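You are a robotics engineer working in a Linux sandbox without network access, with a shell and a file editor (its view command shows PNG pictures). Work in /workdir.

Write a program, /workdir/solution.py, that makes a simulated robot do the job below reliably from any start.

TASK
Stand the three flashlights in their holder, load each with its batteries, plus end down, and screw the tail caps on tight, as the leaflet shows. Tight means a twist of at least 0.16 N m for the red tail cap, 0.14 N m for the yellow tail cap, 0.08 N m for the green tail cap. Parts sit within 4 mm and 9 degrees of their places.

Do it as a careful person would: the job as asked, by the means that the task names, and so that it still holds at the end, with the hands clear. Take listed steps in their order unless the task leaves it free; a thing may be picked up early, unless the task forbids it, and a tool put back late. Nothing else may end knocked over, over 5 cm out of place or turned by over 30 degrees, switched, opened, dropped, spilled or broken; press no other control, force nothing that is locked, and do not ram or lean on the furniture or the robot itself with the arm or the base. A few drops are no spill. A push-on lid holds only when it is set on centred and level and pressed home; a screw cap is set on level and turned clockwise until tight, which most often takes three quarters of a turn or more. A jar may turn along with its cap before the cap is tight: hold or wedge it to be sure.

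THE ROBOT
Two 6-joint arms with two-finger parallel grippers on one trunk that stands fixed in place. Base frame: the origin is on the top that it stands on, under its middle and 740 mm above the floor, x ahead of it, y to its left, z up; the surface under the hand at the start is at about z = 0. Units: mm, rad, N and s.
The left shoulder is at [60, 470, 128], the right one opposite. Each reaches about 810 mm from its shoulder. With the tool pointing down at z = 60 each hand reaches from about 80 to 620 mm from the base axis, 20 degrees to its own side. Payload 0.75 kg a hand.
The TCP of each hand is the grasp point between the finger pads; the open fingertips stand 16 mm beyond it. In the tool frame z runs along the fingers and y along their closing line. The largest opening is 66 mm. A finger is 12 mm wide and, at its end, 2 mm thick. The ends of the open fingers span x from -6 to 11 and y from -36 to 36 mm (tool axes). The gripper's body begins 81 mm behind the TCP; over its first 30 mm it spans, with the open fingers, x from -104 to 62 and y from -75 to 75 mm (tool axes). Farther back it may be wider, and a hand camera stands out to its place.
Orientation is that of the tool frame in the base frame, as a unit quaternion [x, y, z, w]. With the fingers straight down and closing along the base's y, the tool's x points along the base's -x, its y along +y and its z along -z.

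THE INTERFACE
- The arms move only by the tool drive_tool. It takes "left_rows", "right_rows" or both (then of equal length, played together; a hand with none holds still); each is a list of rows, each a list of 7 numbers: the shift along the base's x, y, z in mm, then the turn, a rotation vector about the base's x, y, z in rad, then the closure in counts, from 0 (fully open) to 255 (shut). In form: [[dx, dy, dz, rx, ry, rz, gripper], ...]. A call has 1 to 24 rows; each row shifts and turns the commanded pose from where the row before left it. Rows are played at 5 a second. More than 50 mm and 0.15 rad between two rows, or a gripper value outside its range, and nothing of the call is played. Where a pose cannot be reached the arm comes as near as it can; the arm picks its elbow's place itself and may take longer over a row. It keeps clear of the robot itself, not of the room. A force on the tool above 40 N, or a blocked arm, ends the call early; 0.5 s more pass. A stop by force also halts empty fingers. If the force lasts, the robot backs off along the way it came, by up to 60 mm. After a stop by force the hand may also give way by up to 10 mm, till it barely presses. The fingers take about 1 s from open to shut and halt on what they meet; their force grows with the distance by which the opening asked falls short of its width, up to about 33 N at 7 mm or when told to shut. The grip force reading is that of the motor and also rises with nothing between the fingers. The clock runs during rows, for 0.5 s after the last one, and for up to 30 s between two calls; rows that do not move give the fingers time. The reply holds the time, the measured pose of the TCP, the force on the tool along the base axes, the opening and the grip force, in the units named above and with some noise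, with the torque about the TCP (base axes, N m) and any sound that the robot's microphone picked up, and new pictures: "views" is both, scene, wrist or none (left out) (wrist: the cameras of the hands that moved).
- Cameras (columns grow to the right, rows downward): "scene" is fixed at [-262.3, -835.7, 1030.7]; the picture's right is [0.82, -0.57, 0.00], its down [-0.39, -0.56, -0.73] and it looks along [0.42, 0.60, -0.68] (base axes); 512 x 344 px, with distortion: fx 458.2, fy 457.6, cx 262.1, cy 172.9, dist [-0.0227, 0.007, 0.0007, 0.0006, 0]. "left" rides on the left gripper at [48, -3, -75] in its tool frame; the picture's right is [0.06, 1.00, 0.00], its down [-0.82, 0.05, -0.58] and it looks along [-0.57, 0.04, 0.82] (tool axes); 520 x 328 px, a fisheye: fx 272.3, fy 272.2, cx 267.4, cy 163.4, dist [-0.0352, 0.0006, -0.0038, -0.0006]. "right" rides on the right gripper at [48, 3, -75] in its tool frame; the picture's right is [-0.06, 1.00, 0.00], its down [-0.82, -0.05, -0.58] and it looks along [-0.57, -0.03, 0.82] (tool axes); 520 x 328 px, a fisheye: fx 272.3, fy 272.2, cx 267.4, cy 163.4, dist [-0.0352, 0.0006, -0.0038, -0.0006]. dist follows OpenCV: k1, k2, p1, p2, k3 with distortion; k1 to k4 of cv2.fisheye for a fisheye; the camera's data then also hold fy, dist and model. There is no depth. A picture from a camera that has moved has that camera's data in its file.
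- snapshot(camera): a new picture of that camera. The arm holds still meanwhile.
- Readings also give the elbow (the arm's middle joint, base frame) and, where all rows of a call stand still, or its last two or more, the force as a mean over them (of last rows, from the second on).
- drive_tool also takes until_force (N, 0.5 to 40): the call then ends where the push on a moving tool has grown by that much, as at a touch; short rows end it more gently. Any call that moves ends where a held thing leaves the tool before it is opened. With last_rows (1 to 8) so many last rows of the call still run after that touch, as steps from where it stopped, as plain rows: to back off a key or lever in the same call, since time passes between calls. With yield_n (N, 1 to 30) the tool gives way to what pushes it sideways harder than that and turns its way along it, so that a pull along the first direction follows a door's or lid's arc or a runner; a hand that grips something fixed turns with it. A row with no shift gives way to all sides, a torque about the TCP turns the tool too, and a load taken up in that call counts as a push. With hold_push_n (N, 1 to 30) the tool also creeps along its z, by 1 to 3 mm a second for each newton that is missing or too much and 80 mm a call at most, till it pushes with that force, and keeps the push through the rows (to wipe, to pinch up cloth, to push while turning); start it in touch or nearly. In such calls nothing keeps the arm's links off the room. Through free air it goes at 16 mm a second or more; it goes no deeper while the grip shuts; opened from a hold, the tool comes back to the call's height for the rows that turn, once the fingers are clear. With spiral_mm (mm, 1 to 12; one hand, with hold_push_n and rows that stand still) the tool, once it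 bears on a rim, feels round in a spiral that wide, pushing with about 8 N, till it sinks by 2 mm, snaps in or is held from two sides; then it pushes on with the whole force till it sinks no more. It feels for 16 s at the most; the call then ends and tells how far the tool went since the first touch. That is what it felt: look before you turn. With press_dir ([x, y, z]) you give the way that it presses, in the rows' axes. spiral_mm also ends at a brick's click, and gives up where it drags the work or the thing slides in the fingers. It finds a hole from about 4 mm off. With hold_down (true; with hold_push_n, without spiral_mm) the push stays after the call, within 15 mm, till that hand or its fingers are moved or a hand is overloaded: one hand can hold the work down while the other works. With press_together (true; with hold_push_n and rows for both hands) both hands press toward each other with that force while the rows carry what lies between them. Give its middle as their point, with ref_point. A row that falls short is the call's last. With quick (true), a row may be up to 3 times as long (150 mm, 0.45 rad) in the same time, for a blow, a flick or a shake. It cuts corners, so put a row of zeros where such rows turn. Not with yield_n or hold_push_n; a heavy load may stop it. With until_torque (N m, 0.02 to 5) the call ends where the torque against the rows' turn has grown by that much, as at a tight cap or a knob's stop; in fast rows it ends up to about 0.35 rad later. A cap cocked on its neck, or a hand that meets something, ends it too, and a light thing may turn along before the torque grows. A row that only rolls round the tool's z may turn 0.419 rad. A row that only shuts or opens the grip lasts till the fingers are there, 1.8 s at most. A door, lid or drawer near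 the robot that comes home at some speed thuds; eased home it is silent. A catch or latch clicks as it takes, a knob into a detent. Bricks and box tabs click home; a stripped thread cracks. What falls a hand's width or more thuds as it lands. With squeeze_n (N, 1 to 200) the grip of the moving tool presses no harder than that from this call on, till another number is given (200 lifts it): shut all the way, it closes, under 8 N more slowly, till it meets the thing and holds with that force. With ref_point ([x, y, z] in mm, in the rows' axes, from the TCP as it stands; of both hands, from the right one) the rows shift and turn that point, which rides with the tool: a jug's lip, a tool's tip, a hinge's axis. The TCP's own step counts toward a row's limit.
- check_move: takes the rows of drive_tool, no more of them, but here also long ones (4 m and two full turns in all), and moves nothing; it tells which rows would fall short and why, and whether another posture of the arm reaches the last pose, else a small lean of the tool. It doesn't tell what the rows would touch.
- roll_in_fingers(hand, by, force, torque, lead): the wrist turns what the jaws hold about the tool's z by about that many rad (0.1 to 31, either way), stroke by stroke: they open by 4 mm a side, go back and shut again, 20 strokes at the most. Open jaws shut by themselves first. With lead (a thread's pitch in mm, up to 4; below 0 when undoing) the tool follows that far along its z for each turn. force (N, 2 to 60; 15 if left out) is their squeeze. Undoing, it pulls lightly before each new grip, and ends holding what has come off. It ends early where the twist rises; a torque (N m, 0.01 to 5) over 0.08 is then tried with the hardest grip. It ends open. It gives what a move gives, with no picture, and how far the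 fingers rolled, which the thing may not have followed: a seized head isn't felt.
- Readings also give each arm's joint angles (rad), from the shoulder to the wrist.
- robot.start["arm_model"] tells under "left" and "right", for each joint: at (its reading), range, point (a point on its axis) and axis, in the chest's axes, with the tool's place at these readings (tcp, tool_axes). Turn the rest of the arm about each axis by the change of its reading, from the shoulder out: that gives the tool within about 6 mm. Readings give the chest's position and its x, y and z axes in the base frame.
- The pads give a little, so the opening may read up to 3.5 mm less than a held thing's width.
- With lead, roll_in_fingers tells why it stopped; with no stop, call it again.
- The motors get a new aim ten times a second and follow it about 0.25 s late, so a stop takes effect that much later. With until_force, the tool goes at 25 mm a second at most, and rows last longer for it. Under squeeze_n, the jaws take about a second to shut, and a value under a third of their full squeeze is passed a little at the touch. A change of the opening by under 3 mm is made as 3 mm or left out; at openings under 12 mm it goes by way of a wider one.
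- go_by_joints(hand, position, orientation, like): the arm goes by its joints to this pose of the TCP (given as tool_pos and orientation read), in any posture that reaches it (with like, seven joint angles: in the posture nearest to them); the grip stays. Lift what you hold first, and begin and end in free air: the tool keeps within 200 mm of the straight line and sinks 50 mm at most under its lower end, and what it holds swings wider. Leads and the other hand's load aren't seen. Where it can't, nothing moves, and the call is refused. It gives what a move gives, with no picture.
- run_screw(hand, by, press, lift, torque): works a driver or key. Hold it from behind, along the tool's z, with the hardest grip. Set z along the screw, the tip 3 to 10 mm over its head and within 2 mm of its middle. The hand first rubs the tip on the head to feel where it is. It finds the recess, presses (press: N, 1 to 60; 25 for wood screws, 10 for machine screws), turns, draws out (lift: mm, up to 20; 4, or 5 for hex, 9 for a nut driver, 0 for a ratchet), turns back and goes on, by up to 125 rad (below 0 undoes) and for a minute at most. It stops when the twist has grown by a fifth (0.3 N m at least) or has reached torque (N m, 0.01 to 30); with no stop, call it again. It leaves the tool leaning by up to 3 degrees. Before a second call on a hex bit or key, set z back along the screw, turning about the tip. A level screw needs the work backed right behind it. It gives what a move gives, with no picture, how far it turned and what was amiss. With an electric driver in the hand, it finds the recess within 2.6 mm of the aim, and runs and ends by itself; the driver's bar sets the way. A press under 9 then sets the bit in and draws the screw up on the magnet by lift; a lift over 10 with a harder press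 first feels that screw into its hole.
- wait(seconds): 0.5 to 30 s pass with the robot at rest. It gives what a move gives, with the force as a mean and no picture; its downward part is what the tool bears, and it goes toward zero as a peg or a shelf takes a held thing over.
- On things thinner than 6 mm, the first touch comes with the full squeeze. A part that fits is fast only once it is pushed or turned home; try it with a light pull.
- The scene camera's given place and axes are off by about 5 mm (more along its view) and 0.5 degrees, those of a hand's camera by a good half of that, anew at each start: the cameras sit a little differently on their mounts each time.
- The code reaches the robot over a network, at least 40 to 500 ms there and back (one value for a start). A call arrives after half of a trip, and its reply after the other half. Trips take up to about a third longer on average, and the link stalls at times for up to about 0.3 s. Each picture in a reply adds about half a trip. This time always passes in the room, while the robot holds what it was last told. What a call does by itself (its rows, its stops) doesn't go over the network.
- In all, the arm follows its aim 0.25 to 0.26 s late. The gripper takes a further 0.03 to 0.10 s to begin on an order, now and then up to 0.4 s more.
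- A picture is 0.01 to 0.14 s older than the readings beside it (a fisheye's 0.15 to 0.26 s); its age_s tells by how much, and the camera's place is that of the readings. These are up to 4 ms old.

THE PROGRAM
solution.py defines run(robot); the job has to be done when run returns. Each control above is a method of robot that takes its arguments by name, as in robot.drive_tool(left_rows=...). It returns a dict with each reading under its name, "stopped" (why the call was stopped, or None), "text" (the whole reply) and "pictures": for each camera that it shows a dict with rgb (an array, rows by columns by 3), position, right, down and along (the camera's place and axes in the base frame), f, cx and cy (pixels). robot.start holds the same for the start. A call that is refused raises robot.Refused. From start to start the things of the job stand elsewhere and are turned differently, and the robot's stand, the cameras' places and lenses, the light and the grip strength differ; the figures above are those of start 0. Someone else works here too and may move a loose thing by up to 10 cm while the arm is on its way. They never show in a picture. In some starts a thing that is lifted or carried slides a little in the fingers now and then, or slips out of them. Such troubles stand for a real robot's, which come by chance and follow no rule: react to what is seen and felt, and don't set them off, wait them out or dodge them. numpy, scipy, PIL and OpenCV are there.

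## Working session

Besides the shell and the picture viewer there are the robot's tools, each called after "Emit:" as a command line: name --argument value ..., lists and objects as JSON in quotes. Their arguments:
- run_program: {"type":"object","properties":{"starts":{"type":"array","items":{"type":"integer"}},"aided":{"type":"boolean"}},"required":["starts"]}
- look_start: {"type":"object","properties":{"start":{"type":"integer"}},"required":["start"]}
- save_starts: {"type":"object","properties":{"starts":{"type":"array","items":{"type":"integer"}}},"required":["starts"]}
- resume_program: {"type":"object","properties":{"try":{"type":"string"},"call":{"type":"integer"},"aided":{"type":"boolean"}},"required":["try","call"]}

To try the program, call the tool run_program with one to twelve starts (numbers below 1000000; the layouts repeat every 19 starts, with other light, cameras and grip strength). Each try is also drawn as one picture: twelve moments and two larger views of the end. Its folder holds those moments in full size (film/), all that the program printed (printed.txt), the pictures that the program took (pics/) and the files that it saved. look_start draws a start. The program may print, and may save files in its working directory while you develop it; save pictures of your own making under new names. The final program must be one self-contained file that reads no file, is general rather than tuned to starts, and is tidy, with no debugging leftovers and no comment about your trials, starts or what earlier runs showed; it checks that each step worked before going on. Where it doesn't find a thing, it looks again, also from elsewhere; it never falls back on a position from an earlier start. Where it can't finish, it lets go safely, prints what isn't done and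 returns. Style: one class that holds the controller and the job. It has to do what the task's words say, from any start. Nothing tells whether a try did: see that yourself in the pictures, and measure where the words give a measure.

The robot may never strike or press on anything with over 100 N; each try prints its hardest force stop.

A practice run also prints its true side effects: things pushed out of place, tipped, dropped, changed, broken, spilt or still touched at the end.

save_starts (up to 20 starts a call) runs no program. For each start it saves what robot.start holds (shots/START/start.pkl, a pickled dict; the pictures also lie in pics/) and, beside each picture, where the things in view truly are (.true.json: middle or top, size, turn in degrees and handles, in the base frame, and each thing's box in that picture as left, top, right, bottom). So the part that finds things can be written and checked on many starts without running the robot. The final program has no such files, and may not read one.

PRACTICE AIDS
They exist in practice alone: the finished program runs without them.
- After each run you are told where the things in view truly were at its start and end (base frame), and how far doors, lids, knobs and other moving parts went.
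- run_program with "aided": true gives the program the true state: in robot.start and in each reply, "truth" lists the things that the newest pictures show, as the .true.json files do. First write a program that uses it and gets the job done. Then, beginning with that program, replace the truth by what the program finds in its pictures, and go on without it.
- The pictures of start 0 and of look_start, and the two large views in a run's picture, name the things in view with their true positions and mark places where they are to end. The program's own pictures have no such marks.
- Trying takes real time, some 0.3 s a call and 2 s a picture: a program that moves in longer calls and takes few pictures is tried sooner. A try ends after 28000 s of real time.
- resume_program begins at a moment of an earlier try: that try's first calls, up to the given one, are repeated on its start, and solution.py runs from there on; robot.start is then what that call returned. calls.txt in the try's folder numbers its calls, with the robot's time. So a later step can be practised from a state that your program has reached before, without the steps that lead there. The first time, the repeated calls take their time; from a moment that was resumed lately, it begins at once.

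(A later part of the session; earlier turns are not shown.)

```bash
cd /workdir; sed -n 1,330p src/e_job.py
```

```text
# ---------------------------------------------------------------- controller and job

class FlashlightJob:
    """Controls the two arms and does the job.

    Arms, cameras and things form a tree: each camera and thing has its pose in a parent's frame
    (None is the base), and a slot in the filter's covariance for the error of that pose.
    """

    def __init__(self, robot):
        self.robot, self.reading, self.rng = robot, robot.start, np.random.default_rng(0)
        self.things, self.arms = make_things(), []
        self.holder, self.setbacks = self.things[0], 0
        for n, hand in enumerate(HANDS):
            tool = self.read_tool(hand)
            q = backward(hand, tool, 0.5)
            arm = Bag(kind="arm", hand=hand, q=q, error=np.zeros(12), slot=slice(18 * n, 18 * n + 12), grip=0, drag=[0.05],
                      command=forward(hand, q + SAG), pinned=False, bias=SAG, free_bias=SAG, side=np.zeros(6), band=DEAD_BAND[0])
            mount = inverse(tool) @ read_picture(robot.start["pictures"][hand]).pose
            arm.camera = Bag(kind="camera", parent=arm, pose=mount, slot=slice(18 * n + 12, 18 * n + 18), gains=1.0)
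            self.arms.append(arm)
        doubts = [OFFSET_DOUBT, DRIFT_DOUBT, MOUNT_DOUBT] * 2 + [np.zeros(6)] * len(self.things)
        self.cov = np.diag(np.concatenate(doubts)**2)
        self.field = distance_field(np.clip(2.2 * (map_points()[..., 0] - 380), 200, 280))
        self.bare = np.zeros(MAP_SHAPE[:2], bool)

    # ------------------------------------------------------------ the filter

    def posture(self, arm):
        """The arm's true joint angles, as far as they are known."""
        return arm.q + arm.error[:6] + arm.error[6:]

    def pose(self, node):
        """The pose of a tool, a camera or a thing in the base frame."""
        if node is None:
            return np.eye(4)
        if node.kind == "arm":
            return forward(node.hand, self.posture(node))
        if node.pose is None:
            raise Mishap(f"the {node.name} has been lost from sight")
        return self.pose(node.parent) @ node.pose

    def motions(self, node):
        """The small motion in the base frame that each of the filter's errors gives a node."""
        H = np.zeros((6, len(self.cov)))
        if node is not None and node.kind == "arm":
            H[:, node.slot] = np.tile(joint_motions(node.hand, self.posture(node)), 2)
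        elif node is not None:
            H = self.motions(node.parent)
            H[:, node.slot] = adjoint(self.pose(node))
        return H

    def relative(self, node, base):
        """A node's pose in the frame of base, and how the filter's errors move it there (own axes)."""
        T = self.pose(node)
        return inverse(self.pose(base)) @ T, adjoint(inverse(T)) @ (self.motions(node) - self.motions(base))

    def correct(self, H, info, pull):
        """The Kalman update for a measured small motion, given in information form."""
        gain = self.cov @ H.T @ np.linalg.inv(np.eye(6) + info @ H @ self.cov @ H.T)
        change, cov = gain @ pull, self.cov - gain @ info @ H @ self.cov
        self.cov = (cov + cov.T) / 2
        for arm in self.arms:
            arm.error += change[arm.slot]
        for node in [arm.camera for arm in self.arms] + self.known():
            node.pose = node.pose @ nudge(change[node.slot])

    def constrain(self, thing, base, pose, spread):
        """Tells the filter that a thing has this pose in the frame of base, with this covariance."""
        T, H = self.relative(thing, base)
        step, info = inverse(T) @ pose, np.linalg.inv(spread)
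        self.correct(H, info, info @ np.concatenate([step[:3, 3], rotation_vector(step[:3, :3])]))

    def attach(self, thing, parent):
        """From now on a thing moves with this parent."""
        pose, H = self.relative(thing, parent)
        A = np.eye(len(self.cov))
        A[thing.slot] = H
        thing.parent, thing.pose, self.cov = parent, pose, A @ self.cov @ A.T

    def assume(self, thing, parent, pose, spread):
        """Forgets what was known of a thing's pose and sets a new one."""
        self.cov[thing.slot], self.cov[:, thing.slot] = 0, 0
        thing.parent, thing.pose, self.cov[thing.slot, thing.slot] = parent, pose, spread

    def set_joints(self, arm, q):
        """Takes new joint readings; the part of the arm's error that depends on its posture fades."""
        keep = np.exp(-np.linalg.norm((q - arm.q) * Q_WEIGHT) / DRIFT_WAY)
        drift = slice(arm.slot.start + 6, arm.slot.stop)
        arm.q, arm.error[6:] = q, keep * arm.error[6:]
        self.cov[drift] *= keep
        self.cov[:, drift] *= keep
        self.cov[drift, drift] += np.diag(DRIFT_DOUBT**2 * (1 - keep**2))

    def loosen(self, thing, *doubts):
        """Tells the filter that a thing may have moved by about this much along and about its own axes."""
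        self.cov[thing.slot, thing.slot] += np.diag(np.array(doubts, float)**2)

    def known(self):
        return [t for t in self.things if self.is_known(t)]

    def is_known(self, node):
        return node is None or node.kind == "arm" or node.pose is not None and self.is_known(node.parent)

    def other(self, arm):
        return self.arms[arm is self.arms[0]]

    def load(self, arm):
        """The thing in an arm's fingers, or None."""
        return next((t for t in self.things if t.parent is arm), None)

    # ------------------------------------------------------------ moving

    def read_tool(self, hand):
        return frame(Rotation.from_quat(self.reading[f"{hand}_orientation"]).as_matrix(), self.reading[f"{hand}_tool_pos"])

    def opening(self, arm):
        return self.reading[f"{arm.hand}_opening"]

    def order(self, control, **arguments):
        """Calls one of the robot's controls and takes in its readings."""
        self.reading = getattr(self.robot, control)(**arguments)
        for arm in self.arms:
            q = backward(arm.hand, self.read_tool(arm.hand), 0.5)
            self.set_joints(arm, arm.q if q is None else q)
        return self.reading

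    def drive(self, arm, rows, **options):
        """Plays rows on one arm; returns why it was stopped, or None."""
        for some in np.array_split(np.array(rows), 1 + (len(rows) - 1) // 24):
            reading = self.order("drive_tool", **{f"{arm.hand}_rows": [[*map(float, row), arm.grip] for row in some]}, **options)
            if reading["stopped"]:
                arm.command, arm.side, arm.pinned = self.read_tool(arm.hand), np.zeros(6), False
                return reading["stopped"]
            if f"{arm.hand} hand out of reach" in reading["text"]:
                arm.command, arm.bias = forward(arm.hand, arm.q + arm.free_bias), arm.free_bias
                arm.side, arm.pinned = np.zeros(6), False
                return "stopped at the end of its reach" if np.abs(rows).max() > 0.01 else None
            for row in some:
                arm.command = frame(Rotation.from_rotvec(row[3:]).as_matrix() @ arm.command[:3, :3], arm.command[:3, 3] + row[:3])
        return None

    def play(self, arm, postures, still=1, free=True, learn=False):
        """Drives through true postures; each joint's command leads by its bias and its friction's dead band.

        free tells that the arm touches nothing at the end, learn that the way is short enough to judge the bands.
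        """
        start, side, rows = arm.q, arm.side, []
        last, before, command, run = start, arm.command, backward(arm.hand, arm.command, 0.5), np.zeros(6)
        for q in np.array(postures).reshape(-1, 6) - (self.posture(arm) - arm.q):
            side, run, last = np.clip(side + (q - last) / 0.0005, -1, 1), run * (run * (q - last) >= 0) + q - last, q
            command = q + arm.bias + side * arm.band
            T = forward(arm.hand, command)
            row = np.concatenate([T[:3, 3] - before[:3, 3], rotation_vector(T[:3, :3] @ before[:3, :3].T)])
            parts = 1 + int(max(np.linalg.norm(row[:3]) / 49, np.linalg.norm(row[3:]) / 0.147))
            rows, before = rows + [row / parts] * parts, T
        stopped = self.drive(arm, rows + [np.zeros(6)] * still)
        if stopped:
            raise Mishap(f"the {arm.hand} arm was {stopped}")
        if command is not None:
            lag, moved = command - arm.q, (arm.q - start) * side
            sure = (np.abs(side) == 1) & ((run * side > 0.04) | (moved > 0.003) & (moved < 2 * run * side + 0.02))
            side = np.where(sure, side, np.clip((lag - arm.bias) / arm.band, -1, 1))
            turned = learn & sure & (side * arm.side < -0.9) & (moved < 0.08)
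            arm.band = np.clip(arm.band + turned * 0.12 * ((lag - arm.bias) * side - arm.band), *DEAD_BAND[1:])
            arm.side, arm.bias = side, lag - side * arm.band
        if free and len(postures):
            arm.free_bias = arm.bias

    def pin(self, arm):
        """Gives an arm in free air its commanded pose outright: rows only add to it, and a stop leaves it in doubt."""
        T = forward(arm.hand, arm.q + SAG + arm.side * arm.band)
        with suppress(self.robot.Refused):
            self.order("go_by_joints", hand=arm.hand, position=T[:3, 3].tolist(), like=list(self.reading[f"{arm.hand}_joint angles"]),
                       orientation=Rotation.from_matrix(T[:3, :3]).as_quat().tolist())
            arm.command, arm.bias, arm.free_bias, arm.pinned = T, SAG, SAG, not self.reading["stopped"]
            self.play(arm, [])

    def relax(self, arm):
        """Takes the command back to where the arm presses on nothing."""
        arm.bias, arm.side = arm.free_bias, np.zeros(6)
        self.play(arm, [self.posture(arm)], free=False)

    def glide(self, arm, goal, step=6.0, tip=np.zeros(3), free=True, learn=True):
        """Takes the tool to a pose, its point tip on a straight line; free tells that it touches nothing."""
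        T = self.pose(arm)
        w = rotation_vector(goal[:3, :3] @ T[:3, :3].T)
        w *= max(0, 1 - 0.006 / (np.linalg.norm(w) + 1e-9))
        a, b = apply(T, tip), apply(goal, tip)
        end, postures = backward(arm.hand, goal, Q_SLACK), []
        bend = 0 if end is None else np.abs(end - self.posture(arm)).max()
        for t in easing(max(np.linalg.norm(b - a), 250 * np.linalg.norm(w), 170 * bend) / step):
            R = Rotation.from_rotvec(t * w).as_matrix() @ T[:3, :3]
            postures.append(backward(arm.hand, frame(R, a + t * (b - a) - R @ tip), Q_SLACK))
        if any(q is None for q in postures):
            raise Mishap(f"the {arm.hand} arm can't reach that far")
        self.play(arm, postures, free=free, learn=free and learn)

    def trim(self, arm, goal, tip, sideways, upward):
        """A small correction of the point tip, made by the joints that friction will upset least."""
        T, q = self.pose(arm), self.posture(arm)
        scale = 1 / np.array([sideways, sideways, upward, 0.02, 0.02, 0.03])
        J = scale[:, None] * (adjoint(shift(*-apply(T, tip))) @ joint_motions(arm.hand, q))
        error = scale * np.concatenate([apply(goal, tip) - apply(T, tip), rotation_vector(goal[:3, :3] @ T[:3, :3].T)])
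        choices = []
        for used in np.array(list(product((0, 1), repeat=6))):
            A = J * used
            change = np.linalg.solve(A.T @ A + np.eye(6) / 0.06**2, A.T @ error)
            doubt = used * (0.0004 + 0.15 * np.abs(np.sign(change) - arm.side) * arm.band)
            choices.append((((A @ change - error)**2).sum() + ((J * doubt)**2).sum() + change @ change / 0.06**2, change))
        change = min(choices, key=lambda c: c[0])[1]
        self.play(arm, q + easing(np.abs(change).max() / 0.02)[:, None] * change, learn=True)

    def on_tool(self, arm):
        """Balls in the tool frame that cover the hand and what it holds."""
        thing, balls = self.load(arm), hand_balls(self.opening(arm))
        return balls if thing is None else np.vstack([balls, load_balls(thing, thing.pose)])

    def world(self, arm, ignore=(), with_other=True):
        """What an arm has to keep clear of."""
        blocks = [(self.pose(t) @ shift(*centre), np.array(half))
                  for t in self.known() if t.parent is not arm and t not in ignore for centre, half in t.blocks]
        blocks += [t.ghost for t in self.things if t.ghost is not None]
        blocks += [(shift(x + 10, y, 0), ARM_BASE) for x, y, _ in SHOULDER.values()]
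        other = self.other(arm)
        P, radius = arm_balls(other.hand, self.posture(other) if with_other else PARKED * MIRROR[other.hand], self.on_tool(other))
        return Bag(field=self.field, floor=0.0, blocks=blocks, balls=np.vstack([POLE, np.column_stack([P[0], radius + 10])]))

    def room(self, arm):
        """The least gap between an arm and what stands around it."""
        return clearance(arm.hand, self.posture(arm), self.on_tool(arm), self.world(arm, with_other=False)).min()

    def try_travel(self, arm, goal):
        """Takes an arm through free air to a posture; False if no way is free."""
        thing, world, on_tool = self.load(arm), self.world(arm), self.on_tool(arm)
        alone = clearance(arm.hand, goal, on_tool, self.world(arm, with_other=False))
        if (clearance(arm.hand, goal, on_tool, world) < np.minimum(alone, 30) - 1).any():
            return False
        upright = thing is not None and thing.kind == "light" and self.pose(thing)[2, 2] > 0.9
        path = find_path(arm.hand, self.posture(arm), goal, on_tool, world, self.rng, thing.pose[:3, 2] if upright else None)
        if path is None:
            return False
        self.play(arm, pace(arm.hand, path, 26 if thing else 38))
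        if not arm.pinned and self.room(arm) > 25:
            self.pin(arm)
        return True

    def travel(self, arm, goal):
        """Takes an arm to a posture; the other arm makes way if it has to."""
        if not self.try_travel(arm, goal):
            self.park(self.other(arm))
            if not self.try_travel(arm, goal):
                raise Mishap(f"no free way was found for the {arm.hand} arm")

    def park(self, arm):
        """Takes an arm back to its own side; False if no way is free."""
        home = PARKED * MIRROR[arm.hand]
        return np.abs(self.posture(arm) - home).max() < 0.1 or self.try_travel(arm, home)

    def rise(self, arm, height, step=15.0):
        """Lifts the tool point straight up by this much, or as far as the arm reaches; an empty hand may lean for it."""
        T = self.pose(arm)
        across = unit(np.cross(T[:3, 3] - SHOULDER[arm.hand], UP))
        goals = [frame(Rotation.from_rotvec(lean * across).as_matrix() @ T[:3, :3], T[:3, 3] + z * UP)
                 for z in np.arange(height, 0, -5.0) for lean in ((0,) if self.load(arm) else (0, 0.08, 0.16, 0.25))]
        goal = next((T for T in goals if backward(arm.hand, T) is not None), None)
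        if goal is not None:
            self.glide(arm, goal, step, learn=False)

    # ------------------------------------------------------------ seeing

    def snap(self, arm):
        view = read_picture(self.robot.snapshot(camera=arm.hand)["pictures"][arm.hand], arm.camera.gains)
        other = self.other(arm)
        P, radius = arm_balls(other.hand, self.posture(other), self.on_tool(other))
        view.arm, view.q, view.screens = arm, arm.q, np.vstack([POLE, np.column_stack([P[0], radius])])
        view.clear = clear_of_fingers(view, arm.camera.pose, self.opening(arm))
        balls = hand_balls(self.opening(other))
        P = apply(inverse(self.pose(arm.camera)) @ self.pose(other), balls[:, :3])
        for point, uv, radius in zip(P, project(view.lens, P), balls[:, 3]):
            if point[2] > 50:
                cv2.circle(view.clear, tuple(uv.astype(int).tolist()), int(1.5 + view.lens.f[0] * radius / np.linalg.norm(point)), 0, -1)
        return view

    def bodies(self, view, skip=None):
        """The known things with their poses in a picture's camera, its arm being where it took it."""
        self.set_joints(view.arm, view.q)
        into = inverse(self.pose(view.arm.camera))
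        return [(t, into @ self.pose(t)) for t in self.known() if t is not skip]

    def measure(self, view, thing, extra=0.0):
        """Fits a thing to a picture near its expected pose, with some extra covariance; or None."""
        others = self.bodies(view, thing)
        T, H = self.relative(thing, view.arm.camera)
        spread = H @ self.cov @ H.T + extra + np.diag([1e-2] * 3 + [1e-6] * 3)
        result = fit(view, lambda pose: contour(view, thing, pose, others), T,
                     1.5 * spread + picture_doubt(thing, T, UP * thing.length / 2))
        if result is None or result.count < 12:
            return result and Bag(support=0.0, surprise=0.0)
        damp = np.linalg.inv(np.eye(6) + result.info @ picture_doubt(thing, T, result.edge.points[result.borne].mean(0)))
        info, pull = damp @ result.info, damp @ result.pull
        push = np.linalg.solve(np.eye(6) + info @ spread, pull)
        return Bag(H=H, info=info, pull=pull, support=result.support, surprise=push @ spread @ push, edge=result.edge)

    def track(self, view, thing, wanted):
        """Follows a thing in a picture: True if it is seen, False if it is gone, None if that can't be told.

        A wanted thing may have moved a little; any other serves as a landmark only where it fits well.
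        """
        first = self.measure(view, thing)
        if first is None:
            return None
        if wanted and (first.support < 0.65 or first.surprise > 25):
            extra = self.looseness(thing)
            second = self.measure(view, thing, extra)
            if second and second.surprise < 16 and second.support > max(0.55, first.support + 0.2 * (first.surprise < 25) - 0.05):
                self.cov[thing.slot, thing.slot] += extra
                self.correct(second.H, second.info, second.pull)
                return True
        needed = 0.6 if not wanted else 0.36 if first.surprise < 16 and (self.share(view, thing) or 0) > 0.75 else 0.48
        if first.support > needed and first.surprise < (25 if wanted else 16):
            self.correct(first.H, first.info, first.pull)
            return True
        share = self.share(view, thing, 0.6)
        return False if share is not None and share < 0.15 else None

    def share(self, view, thing, least=0.0):
        """How much of a thing's colour a picture shows where it should be; None if that place is hidden."""
```

```bash
cd /workdir; sed -n 331,613p src/e_job.py; cat src/f_plan.py
```

```text
        others = self.bodies(view, thing)
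        ray = np.linspace(self.pose(view.arm.camera)[:3, 3], middle(thing, self.pose(thing)), 30)[:, None]
        if (np.linalg.norm(ray - view.screens[:, :3], axis=2) < view.screens[:, 3] + 30).any():
            return None
        return colour_share(view, thing, self.relative(thing, view.arm.camera)[0], others, least)

    def play_of(self, thing):
        """How a held or seated thing may move unforeseen: a pivot in its own frame, and the covariance there."""
        if thing.parent is self.holder:
            return shift(0, 0, PLATE_TOP - thing.pose[2, 3]), np.diag(np.array([0.6, 0.6, 2, 0.03, 0.03, 0.05])**2)
        axis = np.kron(np.eye(2), thing.pose[:3, 2])
        spread = np.diag(np.array([2.5, 0.2, 2.5, 0.01, 0.12, 0.01])**2) + axis.T @ np.diag([5.0**2, 0.05**2]) @ axis
        return inverse(thing.pose) @ shift(*PADS), spread

    def looseness(self, thing):
        """The covariance of a small unforeseen move of a thing."""
        if thing.parent is None:
            return spread_on_table(thing, thing.pose, 8, 0.15, *((3, 0.05) if thing.fallen else ()))
        pivot, spread = self.play_of(thing)
        return adjoint(pivot) @ spread @ adjoint(pivot).T

    def refit(self, view, thing):
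        """Seeks a held or seated thing that has moved a good deal, from poses scattered around the expected one."""
        pose, extra, (pivot, spread), tries = thing.pose, self.looseness(thing), self.play_of(thing), []
        for step in self.rng.multivariate_normal(np.zeros(6), 7 * spread, 30):
            thing.pose = pose @ pivot @ nudge(step) @ inverse(pivot)
            result = self.measure(view, thing, extra)
            if result and result.support > 0.62 and result.surprise < 16:
                tries.append((thing.pose, result))
        thing.pose, result = max(tries, key=lambda t: t[1].support * len(t[1].edge.uv)**0.3, default=(pose, None))
        if result:
            self.cov[thing.slot, thing.slot] += extra
            self.correct(result.H, result.info, result.pull)
        return bool(result)

    def rest_on_table(self, thing, lift=0.0, *doubts):
        """Tells the filter that a thing stands or lies on the table, or this much higher, in the way that it seems to."""
        pose = self.pose(thing)
        stance = min(stances(thing, True), key=lambda T: abs(T[2, 2] - pose[2, 2]))
        axis, centre = pose[:3, 2], middle(thing, pose)
        wanted = unit(axis * [1, 1, 0]) * np.hypot(*stance[:2, 2]) + UP * stance[2, 2]
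        level = frame(Rotation.align_vectors(wanted, axis)[0].as_matrix() @ pose[:3, :3])
        level[:3, 3] = [*centre[:2], middle(thing, stance)[2] + lift] - middle(thing, level)
        self.constrain(thing, None, level, spread_on_table(thing, level, 300, 3, *doubts))

    def find(self, thing, body, views, fallen=False):
        """Looks in some pictures for a thing with this body and, if it is there, begins to track it."""
        found = []
        for view in views:
            others = self.bodies(view)
            found += [Bag(score=score, pose=pose, view=view, at=middle(thing, pose)[:2])
                      for score, pose in detect(view, self.pose(view.arm.camera), body, others, fallen)]
        for t in self.known():
            if t.parent is None and t is not self.holder and thing is not self.holder:
                found = [f for f in found if np.linalg.norm(f.at - middle(t, t.pose)[:2]) > t.radius + thing.radius - 4]
        found = [f for f in found if f.at[0] < 620]
        if not found:
            return False
        near = 18 if thing.kind == "cell" else 50
        best = max(found, key=lambda f: 2 * f.score + sum(
            max([g.score - 0.25 for g in found if g.view is view and np.linalg.norm(g.at - f.at) < near] + [0]) for view in views))
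        self.set_joints(best.view.arm, best.view.q)
        self.assume(thing, best.view.arm.camera, inverse(self.pose(best.view.arm.camera)) @ best.pose, np.zeros((6, 6)))
        first = self.measure(best.view, thing, np.diag([9.0] * 3 + [1e-3] * 3))
        self.cov[thing.slot, thing.slot] = np.diag([1e3] * 3 + [0.05, 0.05, 0.05 if thing.kind in ("holder", "light") else 1e-4])
        if first is None or first.support < 0.4:
            thing.pose = None
            return False
        self.correct(first.H, first.info, first.pull)
        self.attach(thing, None)
        for _ in range(2):
            self.rest_on_table(thing, *(() if thing.kind != "cell" else (2.5, 4.5, 0.07) if fallen else (REST_LIFT, 0.6)))
        for view in views:
            if view is not best.view:
                result = self.measure(view, thing)
                if result and result.support > 0.5 and result.surprise < 25:
                    self.correct(result.H, result.info, result.pull)
        return True

    def calibrate_camera(self, arm, views):
        """Balances a camera's colours by the table, and finds how it sits on the hand from the fingers in its pictures."""
        arm.camera.gains = colour_gains([view.picture for view in views])
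        for view in views:
            vars(view).update(vars(read_picture(view.picture, arm.camera.gains)))
        view = read_picture(dict(views[0].picture, rgb=np.percentile([v.rgb for v in views], 65, axis=0)))
        view.clear = np.pad(np.ones(np.array(view.wood.shape) - 6, np.float32), 3)
        T, H = self.relative(arm, arm.camera)
        result = fit(view, lambda pose: finger_contour(view, pose), T, H @ self.cov @ H.T + np.eye(6) * 1e-8)
        if result and result.support > 0.5:
            damp = np.linalg.inv(np.eye(6) + result.info @ np.diag(np.array([0.3, 0.2, 0.5, 0.006, 0.006, 0.006])**2))
            self.correct(H, damp @ result.info, damp @ result.pull)

    def map_obstacles(self, views):
        """Marks as taken whatever part of the table is neither seen bare nor explained by a known thing."""
        points, self.bare = map_points(), np.zeros(MAP_SHAPE[:2], bool)
        for view in views:
            self.set_joints(view.arm, view.q)
            P = apply(inverse(self.pose(view.arm.camera)), points)
            self.bare |= (sample(bare_table(view), project(view.lens, P)) > 0.9) & (np.linalg.norm(P, axis=-1) < 720)
        taken = ~self.bare
        for t in self.known():
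            d = np.abs(apply(inverse(self.pose(t)), points) - UP * t.length / 2)
            taken &= ((d[..., 0] > 165) | (d[..., 1] > 85) if t is self.holder else np.linalg.norm(d, axis=-1) > 85
                      if t.kind == "cell" else np.hypot(d[..., 0], d[..., 1]) > t.radius + 45)
        labels = ndimage.label(ndimage.binary_closing(ndimage.binary_opening(taken, np.ones((2, 2))), np.ones((5, 5))))[0]
        taken = (labels > 0) & (np.bincount(labels.ravel())[labels] > 14)
        depth = np.cumsum(taken & (points[..., 0] > 400), axis=0) * MAP_STEP
        self.field = distance_field(taken * np.clip(50 + 2.2 * depth, 95, 280))

    def clear_sight(self, arm):
        """Opens an empty hand wide, since the fingers hide much of its camera's picture."""
        if self.load(arm) is None:
            self.set_opening(arm, FULL_OPENING)

    def take_views(self, spots):
        """A picture from each spot (an arm and a posture) that can be reached."""
        views = []
        for arm, q in spots:
            self.park(self.other(arm))
            if self.try_travel(arm, q):
                self.clear_sight(arm)
                views.append(self.snap(arm))
        return views

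    def find_holder(self, views):
        """Looks for the holder where it was last, and then by each of its colours."""
        holder = self.holder
        if holder.last_pose is not None:
            self.assume(holder, None, holder.last_pose, spread_on_table(holder, holder.last_pose, 5, 0.03))
            if sum(bool(self.track(view, holder, False)) for view in views) > 0:
                return
            holder.pose = None
        contents = [t for t in self.things if t.parent is holder]
        for kit in (KITS[1], KITS[0], KITS[2]):
            if self.find(holder, assembly(holder, contents, kit), views):
                return

    def find_missing(self, views):
        """Looks in some pictures for all things whose place isn't known."""
        now = [arm.q for arm in self.arms]
        if self.holder.pose is None:
            self.find_holder(views)
        for thing in sorted(self.things[1:], key=lambda t: ("light", "cap", "cell").index(t.kind)):
            if thing.pose is None and not thing.done:
                if not self.find(thing, thing, views, thing.fallen) and (thing.last_pose is not None or thing.sought) and not thing.fallen:
                    thing.fallen = self.find(thing, thing, views, True)
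        for thing in self.known():
            thing.ghost, thing.sought = None, 0
        for arm, q in zip(self.arms, now):
            self.set_joints(arm, q)

    def survey(self):
        """Finds all things and maps what else stands on the table."""
        for arm in self.arms:
            self.rise(arm, 290 - self.pose(arm)[2, 3])
        self.park(self.arms[0])
        views = self.take_views([(arm, q * MIRROR[arm.hand]) for arm in self.arms for q in SURVEY])
        now = [arm.q for arm in self.arms]
        for arm in self.arms:
            if any(view.arm is arm for view in views):
                self.calibrate_camera(arm, [view for view in views if view.arm is arm])
        self.find_missing(views)
        self.map_obstacles(views)
        for arm, q in zip(self.arms, now):
            self.set_joints(arm, q)

    def far_views(self, last, scatter):
        """Growing lists of pictures from high over the table, those that show the point last first."""
        def remoteness(spot):
            camera = forward(spot[0].hand, spot[1]) @ spot[0].camera.pose
            ray = last - camera[:3, 3]
            return np.linalg.norm(ray) / 600 - unit(ray) @ unit(camera[:3, 2] + 0.2 * -camera[:3, 1]) + bool(self.load(spot[0]))

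        spots = [(arm, np.clip(q * MIRROR[arm.hand] + self.rng.normal(size=6) * scatter, Q_LOW, Q_HIGH)) for arm in self.arms for q in SURVEY]
        order, views = np.argsort([remoteness(spot) for spot in spots]), []
        for some in (order[:4], order[4:]):
            views += self.take_views([spots[n] for n in sorted(some)])
            yield views

    def near_views(self, last):
        """Single pictures from near by, spot by spot over the table, outward from the point last."""
        points = np.array(list(product(range(60, 500, 130), range(-400, 500, 133), [70]))) + self.rng.uniform(-40, 40, 3) * [1, 1, 0]
        for point in sorted([last + 70 * UP, *points], key=lambda p: np.linalg.norm(p - last)):
            view = self.look_near(point, lambda ray: 8 * ray[:, 2] + self.rng.uniform(size=len(ray)))
            if view:
                yield [view]

    def search(self, thing):
        """Looks again for a missing thing: from afar and then, if it is small, from near by."""
        last = np.array([300, 0, 0]) if thing.last_pose is None else thing.last_pose[:3, 3] * [1, 1, 0]
        for arm in self.arms:
            if self.room(arm) < 15:
                self.rise(arm, 290 - self.pose(arm)[2, 3])
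        for source in [self.far_views(last, 0.04 + 0.05 * thing.sought)] + [self.near_views(last)] * (thing.kind in ("cell", "cap")):
            for views in source:
                self.find_missing(views)
                if self.is_known(thing):
                    return
        thing.ghost, thing.sought = None, thing.sought + 1
        raise Mishap(f"the {thing.name} is nowhere to be seen")

    def forget(self, thing):
        """Gives up a thing's pose; until it has been looked for, the arms keep clear of wherever it may be."""
        top = max([thing.length] + [t.pose[2, 3] + t.length for t in self.things if t.parent is thing])
        thing.last_pose, thing.parent, thing.pose = self.pose(thing), None, None
        thing.fallen |= thing.kind == "cell"
        if top > 100:
            thing.ghost = shift(*thing.last_pose[:2, 3], top / 2), np.array([thing.radius + 100, top / 2])

    def follow(self, view, wanted=()):
        """Follows the near things in a picture, the wanted ones last; returns those that it shows."""
        eye = self.pose(view.arm.camera)[:3, 3]
        near = [t for t in self.known() if np.linalg.norm(middle(t, self.pose(t)) - eye) < 480]
        verdicts = [(t, self.track(view, t, t in wanted)) for t in sorted(near, key=lambda t: t in wanted)]
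        seen = [t for t, found in verdicts if found]
        for thing, found in verdicts:
            if found is False and thing.parent is None and not any(t.parent is thing for t in seen):
                self.forget(thing)
        return seen

    def look(self, arms, *wanted, spare=()):
        """Takes a picture with each of these arms; each wanted thing but the spare ones has to be seen in one of them."""
        views, seen = [], []
        for arm in arms:
            views.append(self.snap(arm))
            seen += self.follow(views[-1], wanted)
        for thing in wanted:
            if self.is_known(thing) and (thing in seen or thing.parent is not None and any(self.refit(v, thing) for v in views)):
                continue
            if thing not in spare:
                root = self.holder if thing.parent is self.holder else thing
                if root.parent is None and root.pose is not None and not any(root in (t, t.parent) for t in seen):
                    self.forget(root)
                raise Mishap(f"the {thing.name} is not seen where it was expected")
        return views

    def watch(self, arm, point, dislike):
        """Brings an idle arm's camera to see a point; dislike rates the directions of view. False if it can't get there."""
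        poses = [viewpoint(point, *where) for where in product((190, 240, 300, 380), circle(24), (0.2, 0.5, 0.75, 1.0))]
        q = np.array([self.posture(arm)] + [q for q in (backward(arm.hand, T, -0.12) for T in poses) if q is not None])
        links, world = chain(arm.hand, q), self.world(arm)
        sight = point - links.tcp - links.tool @ arm.camera.pose[:3, 3]
        ray, far = unit(sight), np.linalg.norm(sight, axis=1)
        hidden = gaps(point - np.linspace(70, 180, 12)[:, None, None] * ray, world).min(0)
        aside = np.linalg.norm(np.einsum("nij,ni->nj", links.tool, ray) - SIGHT, axis=1)
        room = clearance(arm.hand, q, self.on_tool(arm), world).min(1)
        costs = (dislike(ray) + (far / 300)**2 + 2 * ramp(room, 70, 30) + 3 * ramp(hidden, 25, 0) + 0.1 * q[:, 3]**2
                 + 0.05 * q[:, 5]**2 + 0.4 * (np.arange(len(q)) > 0) + 0.5 * self.setbacks * self.rng.uniform(size=len(q)))
        costs += (self.setbacks > 0) * 2 * (ray @ ray[0] > 0.95)
        costs[(room < 30) | (aside > 0.2) | (far > 400)] = np.inf
        return any(n == 0 or self.try_travel(arm, q[n]) for n in np.argsort(costs)[:4] if np.isfinite(costs[n]))

    def watch_across(self, arm, point, blind):
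        """Brings an idle arm's camera to see a point from the side, across the direction blind."""
        return self.watch(arm, point, lambda ray: 4 * (unit(ray[:, :2]) @ unit(blind[:2]))**2 + 3 * (ray[:, 2] + 0.4)**2)

    def look_near(self, point, dislike, *wanted):
        """A picture of a point from near by, taken by an idle arm; None if neither gets there."""
        for arm in sorted(self.arms, key=lambda arm: np.linalg.norm(SHOULDER[arm.hand] - point)):
            if self.load(arm) is None and (self.watch(arm, point, dislike) or self.park(self.other(arm)) and self.watch(arm, point, dislike)):
                self.clear_sight(arm)
                return self.look([arm], *wanted)[0]
        return None

    def look_at_end(self, thing, height):
        """A slanting picture from near by of a thing's end at this height, and the thing's pose in that camera."""
        def dislike(ray):
            return np.where(np.abs(ray @ axis) > 0.5, 25 * (np.abs(ray @ axis) - 0.7)**2, np.inf)

        axis = self.pose(thing)[:3, 2]
        view = self.look_near(apply(self.pose(thing), UP * height), dislike, thing)
        if view is None:
            raise Mishap(f"the end of the {thing.name} can't be looked at")
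        return view, self.relative(thing, view.arm.camera)[0]

    def examine(self, thing):
        """Has a close look at a fallen thing; of a cap it tells which end is the open one, since the outline doesn't."""
        if thing.kind == "cell":
            axis = self.pose(thing)[:3, 2]
            self.look_near(middle(thing, thing.pose), lambda ray: 6 * (ray @ axis)**2 * (abs(axis[2]) < 0.5) + 3 * ray[:, 2], thing)
        elif thing.kind == "cap" and is_reversed(thing, *self.look_at_end(thing, thing.length / 2)):
            pose = thing.pose @ frame(turn(0, np.pi), UP * thing.length)
            self.assume(thing, None, pose, spread_on_table(thing, pose, 3, 0.05, 2, 0.01))

    # ------------------------------------------------------------ planning

    def goal_of(self, thing):
        """Where a thing is to be let go: in which base, at which poses, and how far above them it enters."""
        kit = thing.kit
        if thing.kind == "light":
            return Bag(base=self.holder, entry=SOCKET_TOP - PLATE_TOP, tilts=(0, 0.9, 1.1) if thing.fallen else (0,),
                       seats=[shift(kit.socket, SOCKET_Y, PLATE_TOP) @ spin(a) for a in circle(6)])
        entry, tilts = (17.0, (0.95, 1.1, 1.25, 1.4)) if thing.kind == "cell" else (CAP_ENTRY, (0, 0.3))
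        return Bag(base=self.light_of(kit), entry=entry, tilts=tilts,
                   seats=[shift(0, 0, kit.height - entry) @ spin(a) for a in circle(24)])

    def light_of(self, kit):
        return next(t for t in self.things if t.kit is kit and t.kind == "light")

    def cells_of(self, kit):
        return [t for t in self.things if t.kit is kit and t.kind == "cell"]

    def hover_height(self, thing):
        """How far above its grasp the hand waits, with the fingertips clear of the thing."""
        return {"light": 56.0, "cap": 40.0, "cell": thing.radius + 28}[thing.kind]

    def rate_picks(self, arm, thing, pose, grasps):
        """How awkward each of these grasps is for a thing at this pose; the camera has to see it on the way there."""
        hover = self.hover_height(thing)
        ways = [(T, shift(0, 0, hover) @ T, backed_off(thing, T, hover)) for T in pose @ np.array(grasps)]
        costs = rate(arm.hand, ways, hand_balls(open_width(thing, grasps[0])), self.world(arm, [thing], with_other=False))
        return np.where([in_view(way[2], middle(thing, pose)) for way in ways], costs, np.inf)

    def rate_seats(self, arm, thing, goal, grasp):
        """How awkward each seat of a goal is for a thing held with this grasp."""
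        poses = [self.pose(goal.base) @ seat @ grasp for seat in goal.seats]
        world = self.world(arm, [thing] + [goal.base] * (thing.kind != "light"), with_other=False)
        return rate(arm.hand, [(T, shift(0, 0, goal.entry + 20) @ T) for T in poses], hand_balls(grip_width(thing, grasp) + 14), world)

    def pick_choices(self, thing, pose, tilts):
        """The ways to take a thing at this pose, each an arm with some grasps and their costs; a held thing keeps its grasp."""
        if pose is None:
            grasp = inverse(thing.pose)
            fits = tilts is TILTS_TO_FREE or not is_endwise(grasp) and -grasp[2, 2] > np.cos(max(tilts) + 0.35)
            return [(thing.parent, [grasp], np.zeros(1))] if fits else []
        lying, down, choices = abs(pose[2, 2]) < 0.5, np.arctan2(-pose[2, 1], -pose[2, 0]), []
        grips = [(tilt, roll, np.linspace(-0.25, 0.25, 3)) for tilt in tilts for roll in ((0, np.pi) if tilt else (0,))]
        if lying and tilts is TILTS_TO_FREE and thing.length < FULL_OPENING:
            grips += [(np.pi / 2, roll, np.linspace(-0.9, 0.9, 9)) for roll in (np.pi / 2, -np.pi / 2)]
        for arm, (tilt, roll, leans) in product([arm for arm in self.arms if self.load(arm) in (None, thing)], grips):
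            grasps = [spin(a) @ grasp_pose(thing, tilt, roll) for a in (down + leans if lying else circle(24))]
            costs = self.rate_picks(arm, thing, pose, grasps) + 0.7 * (tilt - tilts[len(tilts) // 3])**2 + 1.5 * abs(roll)
            costs += 1.6 * (leans / leans[-1])**2 if lying else 0.5 * (tilt > 0)
            if np.isfinite(costs).any():
                choices.append((arm, grasps, costs + 0.4 * self.setbacks * self.rng.uniform(size=len(costs))))
        return choices

    def plan(self, thing, choices, goal):
        """The best of these choices to take a thing to a goal, as an arm and a grasp, or None."""
        period, best = 4 if len(goal.seats) == 6 else 1, Bag(cost=np.inf)
        for arm, grasps, costs in choices:
            for n in range(period):
                if np.isfinite(costs[n::period]).any():
                    k = n + period * np.argmin(costs[n::period])
                    cost = costs[k] + self.rate_seats(arm, thing, goal, grasps[k]).min()
                    best = Bag(cost=cost, arm=arm, grasp=grasps[k]) if cost < best.cost else best
        return best if np.isfinite(best.cost) else None

    def stop_at(self, thing, spot, lay):
        """A spot on the table as a goal, with the thing standing there or lying in some direction."""
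        stance = stances(thing, True)[-2 - self.rng.integers(24)] if lay else np.eye(4)
        resting = shift(*(spot - middle(thing, stance) * [1, 1, 0])) @ stance
        return Bag(base=None, entry=0.0, tilts=TILTS_TO_STAND, seats=[resting @ spin(a) for a in circle(24)])

    def plan_relay(self, thing, pose, goal=None):
        """A free spot on the table, as a goal, from which an arm can go on to the goal; with the plan to get there.

        A cell is laid down there. Anything else is stood up or, if it rests too badly for that, laid down to be stood up next.
        """
        spots = map_points()[::3, ::3][ndimage.binary_erosion(self.bare, np.ones((7, 7)))[::3, ::3]]
        world = Bag(**{**vars(self.world(self.arms[0], [thing], False)), "floor": -99.0})
        reach = np.array([np.linalg.norm((spots - SHOULDER[hand])[:, :2], axis=1) for hand in HANDS])
        upright, best = self.pose(thing)[2, 2], Bag(cost=np.inf)
        ways = [TILTS_TO_FLIP] if upright < -0.5 else [TILTS_TO_STAND] * (thing.kind != "cell") + [TILTS_TO_LAY]
        for tilts in ways + [TILTS_TO_FREE]:
            lay, choices = tilts is not TILTS_TO_STAND, self.pick_choices(thing, pose, tilts)
            room = gaps(spots + 12 * UP, world) - (max(thing.length / 2, thing.radius) if lay else thing.radius)
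            order = np.argsort(reach.max(0) - 2 * np.minimum(room, 60))
            for count, n in enumerate(order[room[order] > 18][:150]):
                if count >= 24 and np.isfinite(best.cost):
                    break
                stop = self.stop_at(thing, spots[n], lay)
                onward = self.stop_at(thing, spots[n], False) if lay and thing.kind != "cell" else goal
                first, second = self.plan(thing, choices, stop), Bag(cost=0.0)
                if first and goal is not None:
                    second = self.plan(thing, self.pick_choices(thing, stop.seats[0], onward.tilts), onward)
                if first and second and first.cost + second.cost + ramp(room[n], 50, 15) < best.cost:
                    best = Bag(cost=first.cost + second.cost + ramp(room[n], 50, 15), plan=first, goal=stop)
            if np.isfinite(best.cost):
                return best
        return None
```

```bash
cd /workdir; cat src/g_steps.py src/h_caps.py
```

```text
    # ------------------------------------------------------------ handling

    def set_opening(self, arm, width):
        grip = int(round(255 * max(1 - width / FULL_OPENING, 0)))
        if grip != arm.grip:
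            arm.grip = grip
            self.play(arm, [], still=2)

    def miss(self, arm, goal, tip):
        """How far the tool's point tip is from where it is at the goal: sideways, and upward."""
        d = apply(self.pose(arm), tip) - apply(goal, tip)
        return np.hypot(d[0], d[1]), d[2]

    def steer(self, arm, goal, tip, sideways, upward=2.0, step=6.0):
        """Moves to a pose, and on until the point tip is within these distances of its place."""
        bias, stalls = arm.free_bias, 0
        for _ in range(5):
            off, high = self.miss(arm, goal, tip)
            turned = np.abs(self.pose(arm) - goal)[:3, :3].max()
            if off < sideways and abs(high) < upward and turned < 0.03:
                break
            if np.hypot(off, high) > 5 or turned > 0.04:
                self.glide(arm, goal, step, tip)
                stalls += np.hypot(*self.miss(arm, goal, tip)) > max(5, 0.85 * np.hypot(off, high))
            else:
                self.trim(arm, goal, tip, sideways, upward)
            if stalls == 2:
                arm.free_bias = bias
                raise Mishap(f"the {arm.hand} arm is held up")

    def arrive(self, arm, poses):
        """Travels to the first of these poses that the arm reaches with room around it."""
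        world, on_tool = self.world(arm, with_other=False), self.on_tool(arm)
        postures = [q for q in (backward(arm.hand, T) for T in poses) if q is not None]
        if not postures:
            raise Mishap(f"the {arm.hand} arm can't reach that far")
        self.travel(arm, next((q for q in postures if clearance(arm.hand, q, on_tool, world).min() > 20), postures[-1]))

    def take_hold(self, arm, thing, grasp):
        """Brings the open hand to a thing, under the eye of its camera, and grips it."""
        def goal(distance):
            return backed_off(thing, self.pose(thing) @ grasp, distance)

        hover = self.hover_height(thing)
        self.set_opening(arm, open_width(thing, grasp))
        self.arrive(arm, [goal(hover + more) for more in (70, 45, 20, 0)
                          if not more or in_view(goal(hover + more), middle(thing, self.pose(thing)))])
        self.look([arm], thing)
        self.steer(arm, goal(hover), PADS, 2.5, 5.0, 10.0)
        view, = self.look([arm], thing)
        if thing.kind == "cell" and plus_sign(view, thing, self.relative(thing, arm.camera)[0], self.pose(thing)[2, :3]) < 0:
            self.forget(thing)
            raise Mishap(f"the {thing.name} has its plus end the other way")
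        self.steer(arm, goal(9), PADS, 2.0, 4.0)
        self.look([arm], thing)
        for distance in (0.0, 2.0, 3.5):
            self.steer(arm, goal(distance), PADS, 1.2, 1.2, 4.0)
            self.set_opening(arm, 0)
            excess = self.opening(arm) - grip_width(thing, grasp)
            if -5 - 2 * is_endwise(grasp) < excess < 1.5:
                return
            self.set_opening(arm, open_width(thing, grasp))
            if excess < 0:
                break
        raise Mishap(f"the fingers did not close on the {thing.name}")

    def pick(self, arm, thing, grasp):
        """Takes a thing and lifts it; a flashlight is first drawn out from under the rim of an arm's base."""
        self.take_hold(arm, thing, grasp)
        self.attach(thing, arm)
        self.centre_in_fingers(thing)
        for shoulder in SHOULDER.values():
            outward = (self.pose(thing)[:3, 3] - shoulder) * [1, 1, 0]
            missing = BASE_OVERHANG + thing.radius - np.linalg.norm(outward)
            if thing.kind == "light" and missing > 0:
                self.glide(arm, shift(0, 0, 8) @ self.pose(arm), 4.0, learn=False)
                self.glide(arm, shift(*(unit(outward) * missing)) @ self.pose(arm), 4.0, learn=False)
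        self.rise(arm, 45, 8.0)
        self.look([arm], thing)

    def centre_in_fingers(self, thing):
        """Tells the filter that the closing fingers have brought a thing's axis midway between them."""
        about_pads = adjoint(inverse(thing.pose) @ shift(*PADS))
        self.cov[thing.slot, thing.slot] += about_pads @ np.diag(np.array([0.8, 3, 0.8, 0.03, 0.03, 0.03])**2) @ about_pads.T
        if is_endwise(inverse(thing.pose)):
            return
        axis, pinch = thing.pose[:3, 2], apply(inverse(thing.pose), PADS) * UP
        pose = frame(Rotation.align_vectors(axis * [1, 0, 1], axis)[0].as_matrix() @ thing.pose[:3, :3])
        pose[:3, 3] = apply(thing.pose, pinch) * [1, 0, 1] - apply(pose, pinch)
        normal = unit(np.cross(axis, [0, 1, 0]))
        spread = np.diag([1e4, 0.3**2, 1e4, 10, 10, 10])
        spread[3:, 3:] -= (10 - 0.015**2) * np.outer(normal, normal)
        self.constrain(thing, thing.parent, pose, about_pads @ spread @ about_pads.T)

    def least_known_way(self, thing, base):
        """The level direction in which a thing's place in a base is least known, scaled by that doubt."""
        H = self.pose(thing)[:2, :3] @ self.relative(thing, base)[1][:3]
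        values, vectors = np.linalg.eigh(H @ self.cov @ H.T)
        return vectors[:, 1] * np.sqrt(values[1])

    def line_up(self, arm, thing, goal):
        """Carries a held thing to just above its goal.

        Returns the tool's pose for any height above the seat, and the arms whose cameras see it.
        """
        costs = self.rate_seats(arm, thing, goal, inverse(thing.pose))
        seat, watcher = goal.seats[np.argmin(costs)], self.other(arm)
        eyes, watched, spare = [arm], [thing] + [goal.base] * (goal.base is not None), [thing] * (goal.base is None)
        if not np.isfinite(costs.min()):
            raise Mishap(f"the {thing.name} can't be brought to its place the way it is held")

        def tool(height):
            return self.pose(goal.base) @ shift(0, 0, height) @ seat @ inverse(thing.pose)

        self.arrive(arm, [tool(goal.entry + more) for more in (42, 32, 20)])
        mouth = apply(self.pose(goal.base) @ seat, UP * goal.entry)
        blind = mouth - self.pose(arm.camera)[:3, 3]
        if goal.base is not None and self.load(watcher) is None and self.watch_across(watcher, mouth, blind):
            eyes.append(watcher)
        self.look(eyes, *watched, spare=spare)
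        self.steer(arm, tool(goal.entry + 16), thing.pose[:3, 3], 2.5, 5.0)
        self.look(eyes, *watched, spare=spare)
        if goal.base is not None:
            self.steer(arm, tool(goal.entry + 6), thing.pose[:3, 3], 1.0, 3.0)
            for attempt in range(4):
                self.look(eyes, *watched)
                blind = self.least_known_way(thing, goal.base)
                if attempt < 2 and np.linalg.norm(blind) > 0.6 and watcher in eyes:
                    self.watch_across(watcher, mouth, blind)
                elif self.miss(arm, tool(0), thing.pose[:3, 3])[0] < 1.0:
                    break
                self.steer(arm, tool(goal.entry + 6), thing.pose[:3, 3], 0.7, 3.0)
        return tool, eyes

    def insert(self, arm, thing, goal, press):
        """Lowers a held thing into its base, down to the seat and by press beyond; returns the arms that watch."""
        tool, eyes = self.line_up(arm, thing, goal)
        tip = thing.pose[:3, 3]
        for twist, depth in FIRST_TRIES[thing.kind]:
            thing.pose = thing.pose @ spin(twist)
            self.glide(arm, tool(goal.entry - depth), 3.0, tip, free=False)
            if self.miss(arm, tool(0), tip)[1] < goal.entry - 5.5:
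                break
        if self.miss(arm, tool(0), tip)[1] < goal.entry - 5.5 or thing.kind == "cap":
            self.glide(arm, tool(-press), 3.0, tip, free=False)
            if thing.kind == "cell":
                self.follow(self.snap(arm), [thing])
            else:
                self.look(eyes, goal.base, thing)
            off, high = self.miss(arm, tool(0), thing.pose[:3, 3])
            if off < 4 and high < max(goal.entry - 9, 1.6):
                return eyes
        raise Mishap(f"the {thing.name} does not go in")

    def let_go(self, arm, thing, base):
        width = open_width(thing, self.relative(arm, thing)[0])
        self.relax(arm)
        self.attach(thing, base)
        self.loosen(thing, 1.5, 1.5, 3, 0.03, 0.03, 0.03)
        self.set_opening(arm, width)

    def set_down(self, arm, thing, goal):
        """Puts a held thing on the table; if the table holds it up early, it is let go there."""
        tool, _ = self.line_up(arm, thing, goal)
        with suppress(Mishap):
            self.steer(arm, tool(4), thing.pose[:3, 3], 4.0, 2.0)
            self.glide(arm, shift(0, 0, -2) @ tool(0), 2.5, thing.pose[:3, 3], free=False)
        self.let_go(arm, thing, None)
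        self.rest_on_table(thing)
        thing.fallen = abs(thing.pose[2, 2]) < 0.5
        self.rise(arm, self.hover_height(thing), 10.0)
        self.look([arm], thing, spare=[thing])

    def fetch(self, thing):
        """Gets a thing into a hand that can take it to its goal, by way of the table if need be."""
        goal = self.goal_of(thing)
        for _ in range(5):
            if thing.fallen and thing.parent is None:
                self.examine(thing)
            pose = None if thing.parent in self.arms else self.pose(thing)
            direct = self.plan(thing, self.pick_choices(thing, pose, goal.tilts), goal)
            relay = direct is None and self.plan_relay(thing, pose, goal)
            if not (direct or relay):
                break
            plan = direct or relay.plan
            if pose is not None:
                self.pick(plan.arm, thing, plan.grasp)
            if direct:
                return plan.arm, goal
            self.set_down(plan.arm, thing, relay.goal)
        raise Mishap(f"no way was found to handle the {thing.name}")

    # ------------------------------------------------------------ screwing

    def headroom(self, arm, cap):
        """How far above a cap's middle an arm can hold its tool point with the hand upright."""
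        d = middle(cap, self.pose(cap)) - SHOULDER[arm.hand]
        return np.sqrt(max(REACH**2 - d[0]**2 - d[1]**2, 0)) - HAND - d[2]

    def roll(self, arm, end, step, lead=0.0, **options):
        """Turns the last joint to the angle end, advancing by lead for each turn; returns why it was stopped."""
        angle, axis = end - arm.q[5], arm.command[:3, 2]
        count = 1 + int(abs(angle) / step)
        stopped = self.drive(arm, [np.concatenate([axis * lead / 2 / np.pi, axis]) * angle / count] * count, **options)
        if stopped and "torque" not in stopped:
            raise Mishap(f"the {arm.hand} arm was {stopped}")
        return stopped

    def roll_range(self, arm, cap):
        """The angles between which the last joint can turn from where it is, the hand around a cap touching nothing."""
        def gaps_at_angles(with_other):
            world = self.world(arm, [cap, self.light_of(cap.kit)], with_other)
            return clearance(arm.hand, q, hand_balls(grip_width(cap) + 16), world).min(1)

        angles = np.linspace(Q_LOW[5], Q_HIGH[5], 41) * 0.95
        q = np.column_stack([np.tile(self.posture(arm)[:5], (len(angles), 1)), angles])
        if (gaps_at_angles(True) < np.minimum(gaps_at_angles(False), 25) - 1).any():
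            self.park(self.other(arm))
        gap, now = gaps_at_angles(True), np.argmin(np.abs(angles - arm.q[5]))
        runs = ndimage.label(gap >= min(4, gap[now]))[0]
        return angles[runs == runs[now]][[0, -1]]

    def twist(self, arm):
        """The clockwise torque that an arm's last joint exerts at rest."""
        self.drive(arm, np.zeros((3, 6)))
        return -self.read_tool(arm.hand)[:3, 2] @ self.reading[f"{arm.hand}_moment"]

    def is_aligned(self, arm, cap):
        held = self.relative(arm, cap)[0]
        return held[2, 2] < -0.996 and np.hypot(*apply(held, PADS * UP)[:2]) < 3

    def align(self, arm, cap):
        """Centres the open hand on a cap's axis, the cap as deep between the fingers as the arm's reach demands."""
        for _ in range(3):
            self.look([arm], cap)
            held, deeper = self.relative(arm, cap)[0], np.clip(10 - self.headroom(arm, cap), 0, 22)
            goal = self.pose(cap) @ spin(np.arctan2(-held[1, 0], -held[0, 0])) @ grasp_pose(cap, 0) @ shift(0, 0, deeper)
            off, high = self.miss(arm, goal, PADS)
            if off < 1.8 and abs(high) < 3 and held[2, 2] < -0.9985:
                break
            self.steer(arm, goal, PADS, 1.2, 2.0, 4.0)

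    def bear_on(self, arm, cap):
        """Brings a gripped cap upright over its socket and presses it down lightly."""
        seat = self.seat_of(cap)
        held = self.relative(arm, cap)[0]
        self.glide(arm, self.pose(self.holder) @ shift(0, 0, -5) @ seat @ held, 3.0, PADS, free=False)
        self.assume(cap, self.holder, seat, np.diag(np.array([2, 2, 1, 0.02, 0.02, 0.01])**2))

    def regrip(self, arm, cap, way):
        """Lets go of a cap, turns the wrist against this way as far as it goes and grips the cap again."""
        self.relax(arm)
        self.set_opening(arm, grip_width(cap) + 16)
        self.settle(cap)
        if not self.is_aligned(arm, cap):
            self.align(arm, cap)
        self.roll(arm, self.roll_range(arm, cap)[int(way < 0)], 0.14)
        self.align(arm, cap)
        self.set_opening(arm, 0)
        if abs(self.opening(arm) - grip_width(cap) + 1.5) > 3:
            raise Mishap(f"the fingers did not close on the {cap.name}")
        self.bear_on(arm, cap)

    def stroke_left(self, arm, cap, way):
        """How far the wrist can turn a cap this way, after a new grip if that would be too little."""
        if way * (self.roll_range(arm, cap)[int(way > 0)] - arm.q[5]) < 0.8 or self.pose(arm)[2, 2] > -0.996:
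            self.regrip(arm, cap, way)
        return way * (self.roll_range(arm, cap)[int(way > 0)] - arm.q[5])

    def wind(self, arm, cap, end):
        """Turns a gripped cap stroke by stroke until it has been turned to the angle end; True if it binds before."""
        way = np.sign(end - cap.turned)
        for _ in range(40):
            if way * (end - cap.turned) < 0.3:
                break
            angle, start = min(self.stroke_left(arm, cap, way), abs(end - cap.turned)), arm.q[5]
            bound = self.roll(arm, start + way * angle, 0.1, PITCH, until_torque=cap.kit.twist * (1 if way > 0 else 4))
            cap.turned += arm.q[5] - start
            if bound:
                return True
            if way > 0:
                arm.drag.append(self.twist(arm))
        return False

    def tighten(self, arm, cap):
        """Turns a cap on in small steps until it bears its twist with a margin; False if it goes on turning."""
        self.stroke_left(arm, cap, 1)
        start, wanted = arm.q[5], np.median(arm.drag) + 1.3 * cap.kit.twist + 0.02
        for _ in range(45):
            self.drive(arm, [np.concatenate([np.zeros(3), 0.013 * arm.command[:3, 2]])])
            if self.twist(arm) > wanted and self.twist(arm) > wanted - 0.01:
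                break
        cap.turned += arm.q[5] - start
        return self.twist(arm) > wanted - 0.03

    def release_cap(self, arm, cap):
        """Lets go of a cap and lifts the hand. The cap may cling to a finger, so the open hand first rolls till it stands free."""
        self.let_go(arm, cap, self.holder)
        for _ in range(4):
            self.roll(arm, arm.q[5] + (0.2 if self.roll_range(arm, cap)[1] > arm.q[5] + 0.15 else -0.2), 0.06)
            self.settle(cap)
            if cap in self.follow(self.snap(arm), [cap]) and self.is_seated(cap):
                break
        self.settle(cap)
        self.settle(self.light_of(cap.kit))
        self.rise(arm, 50, 10.0)
```

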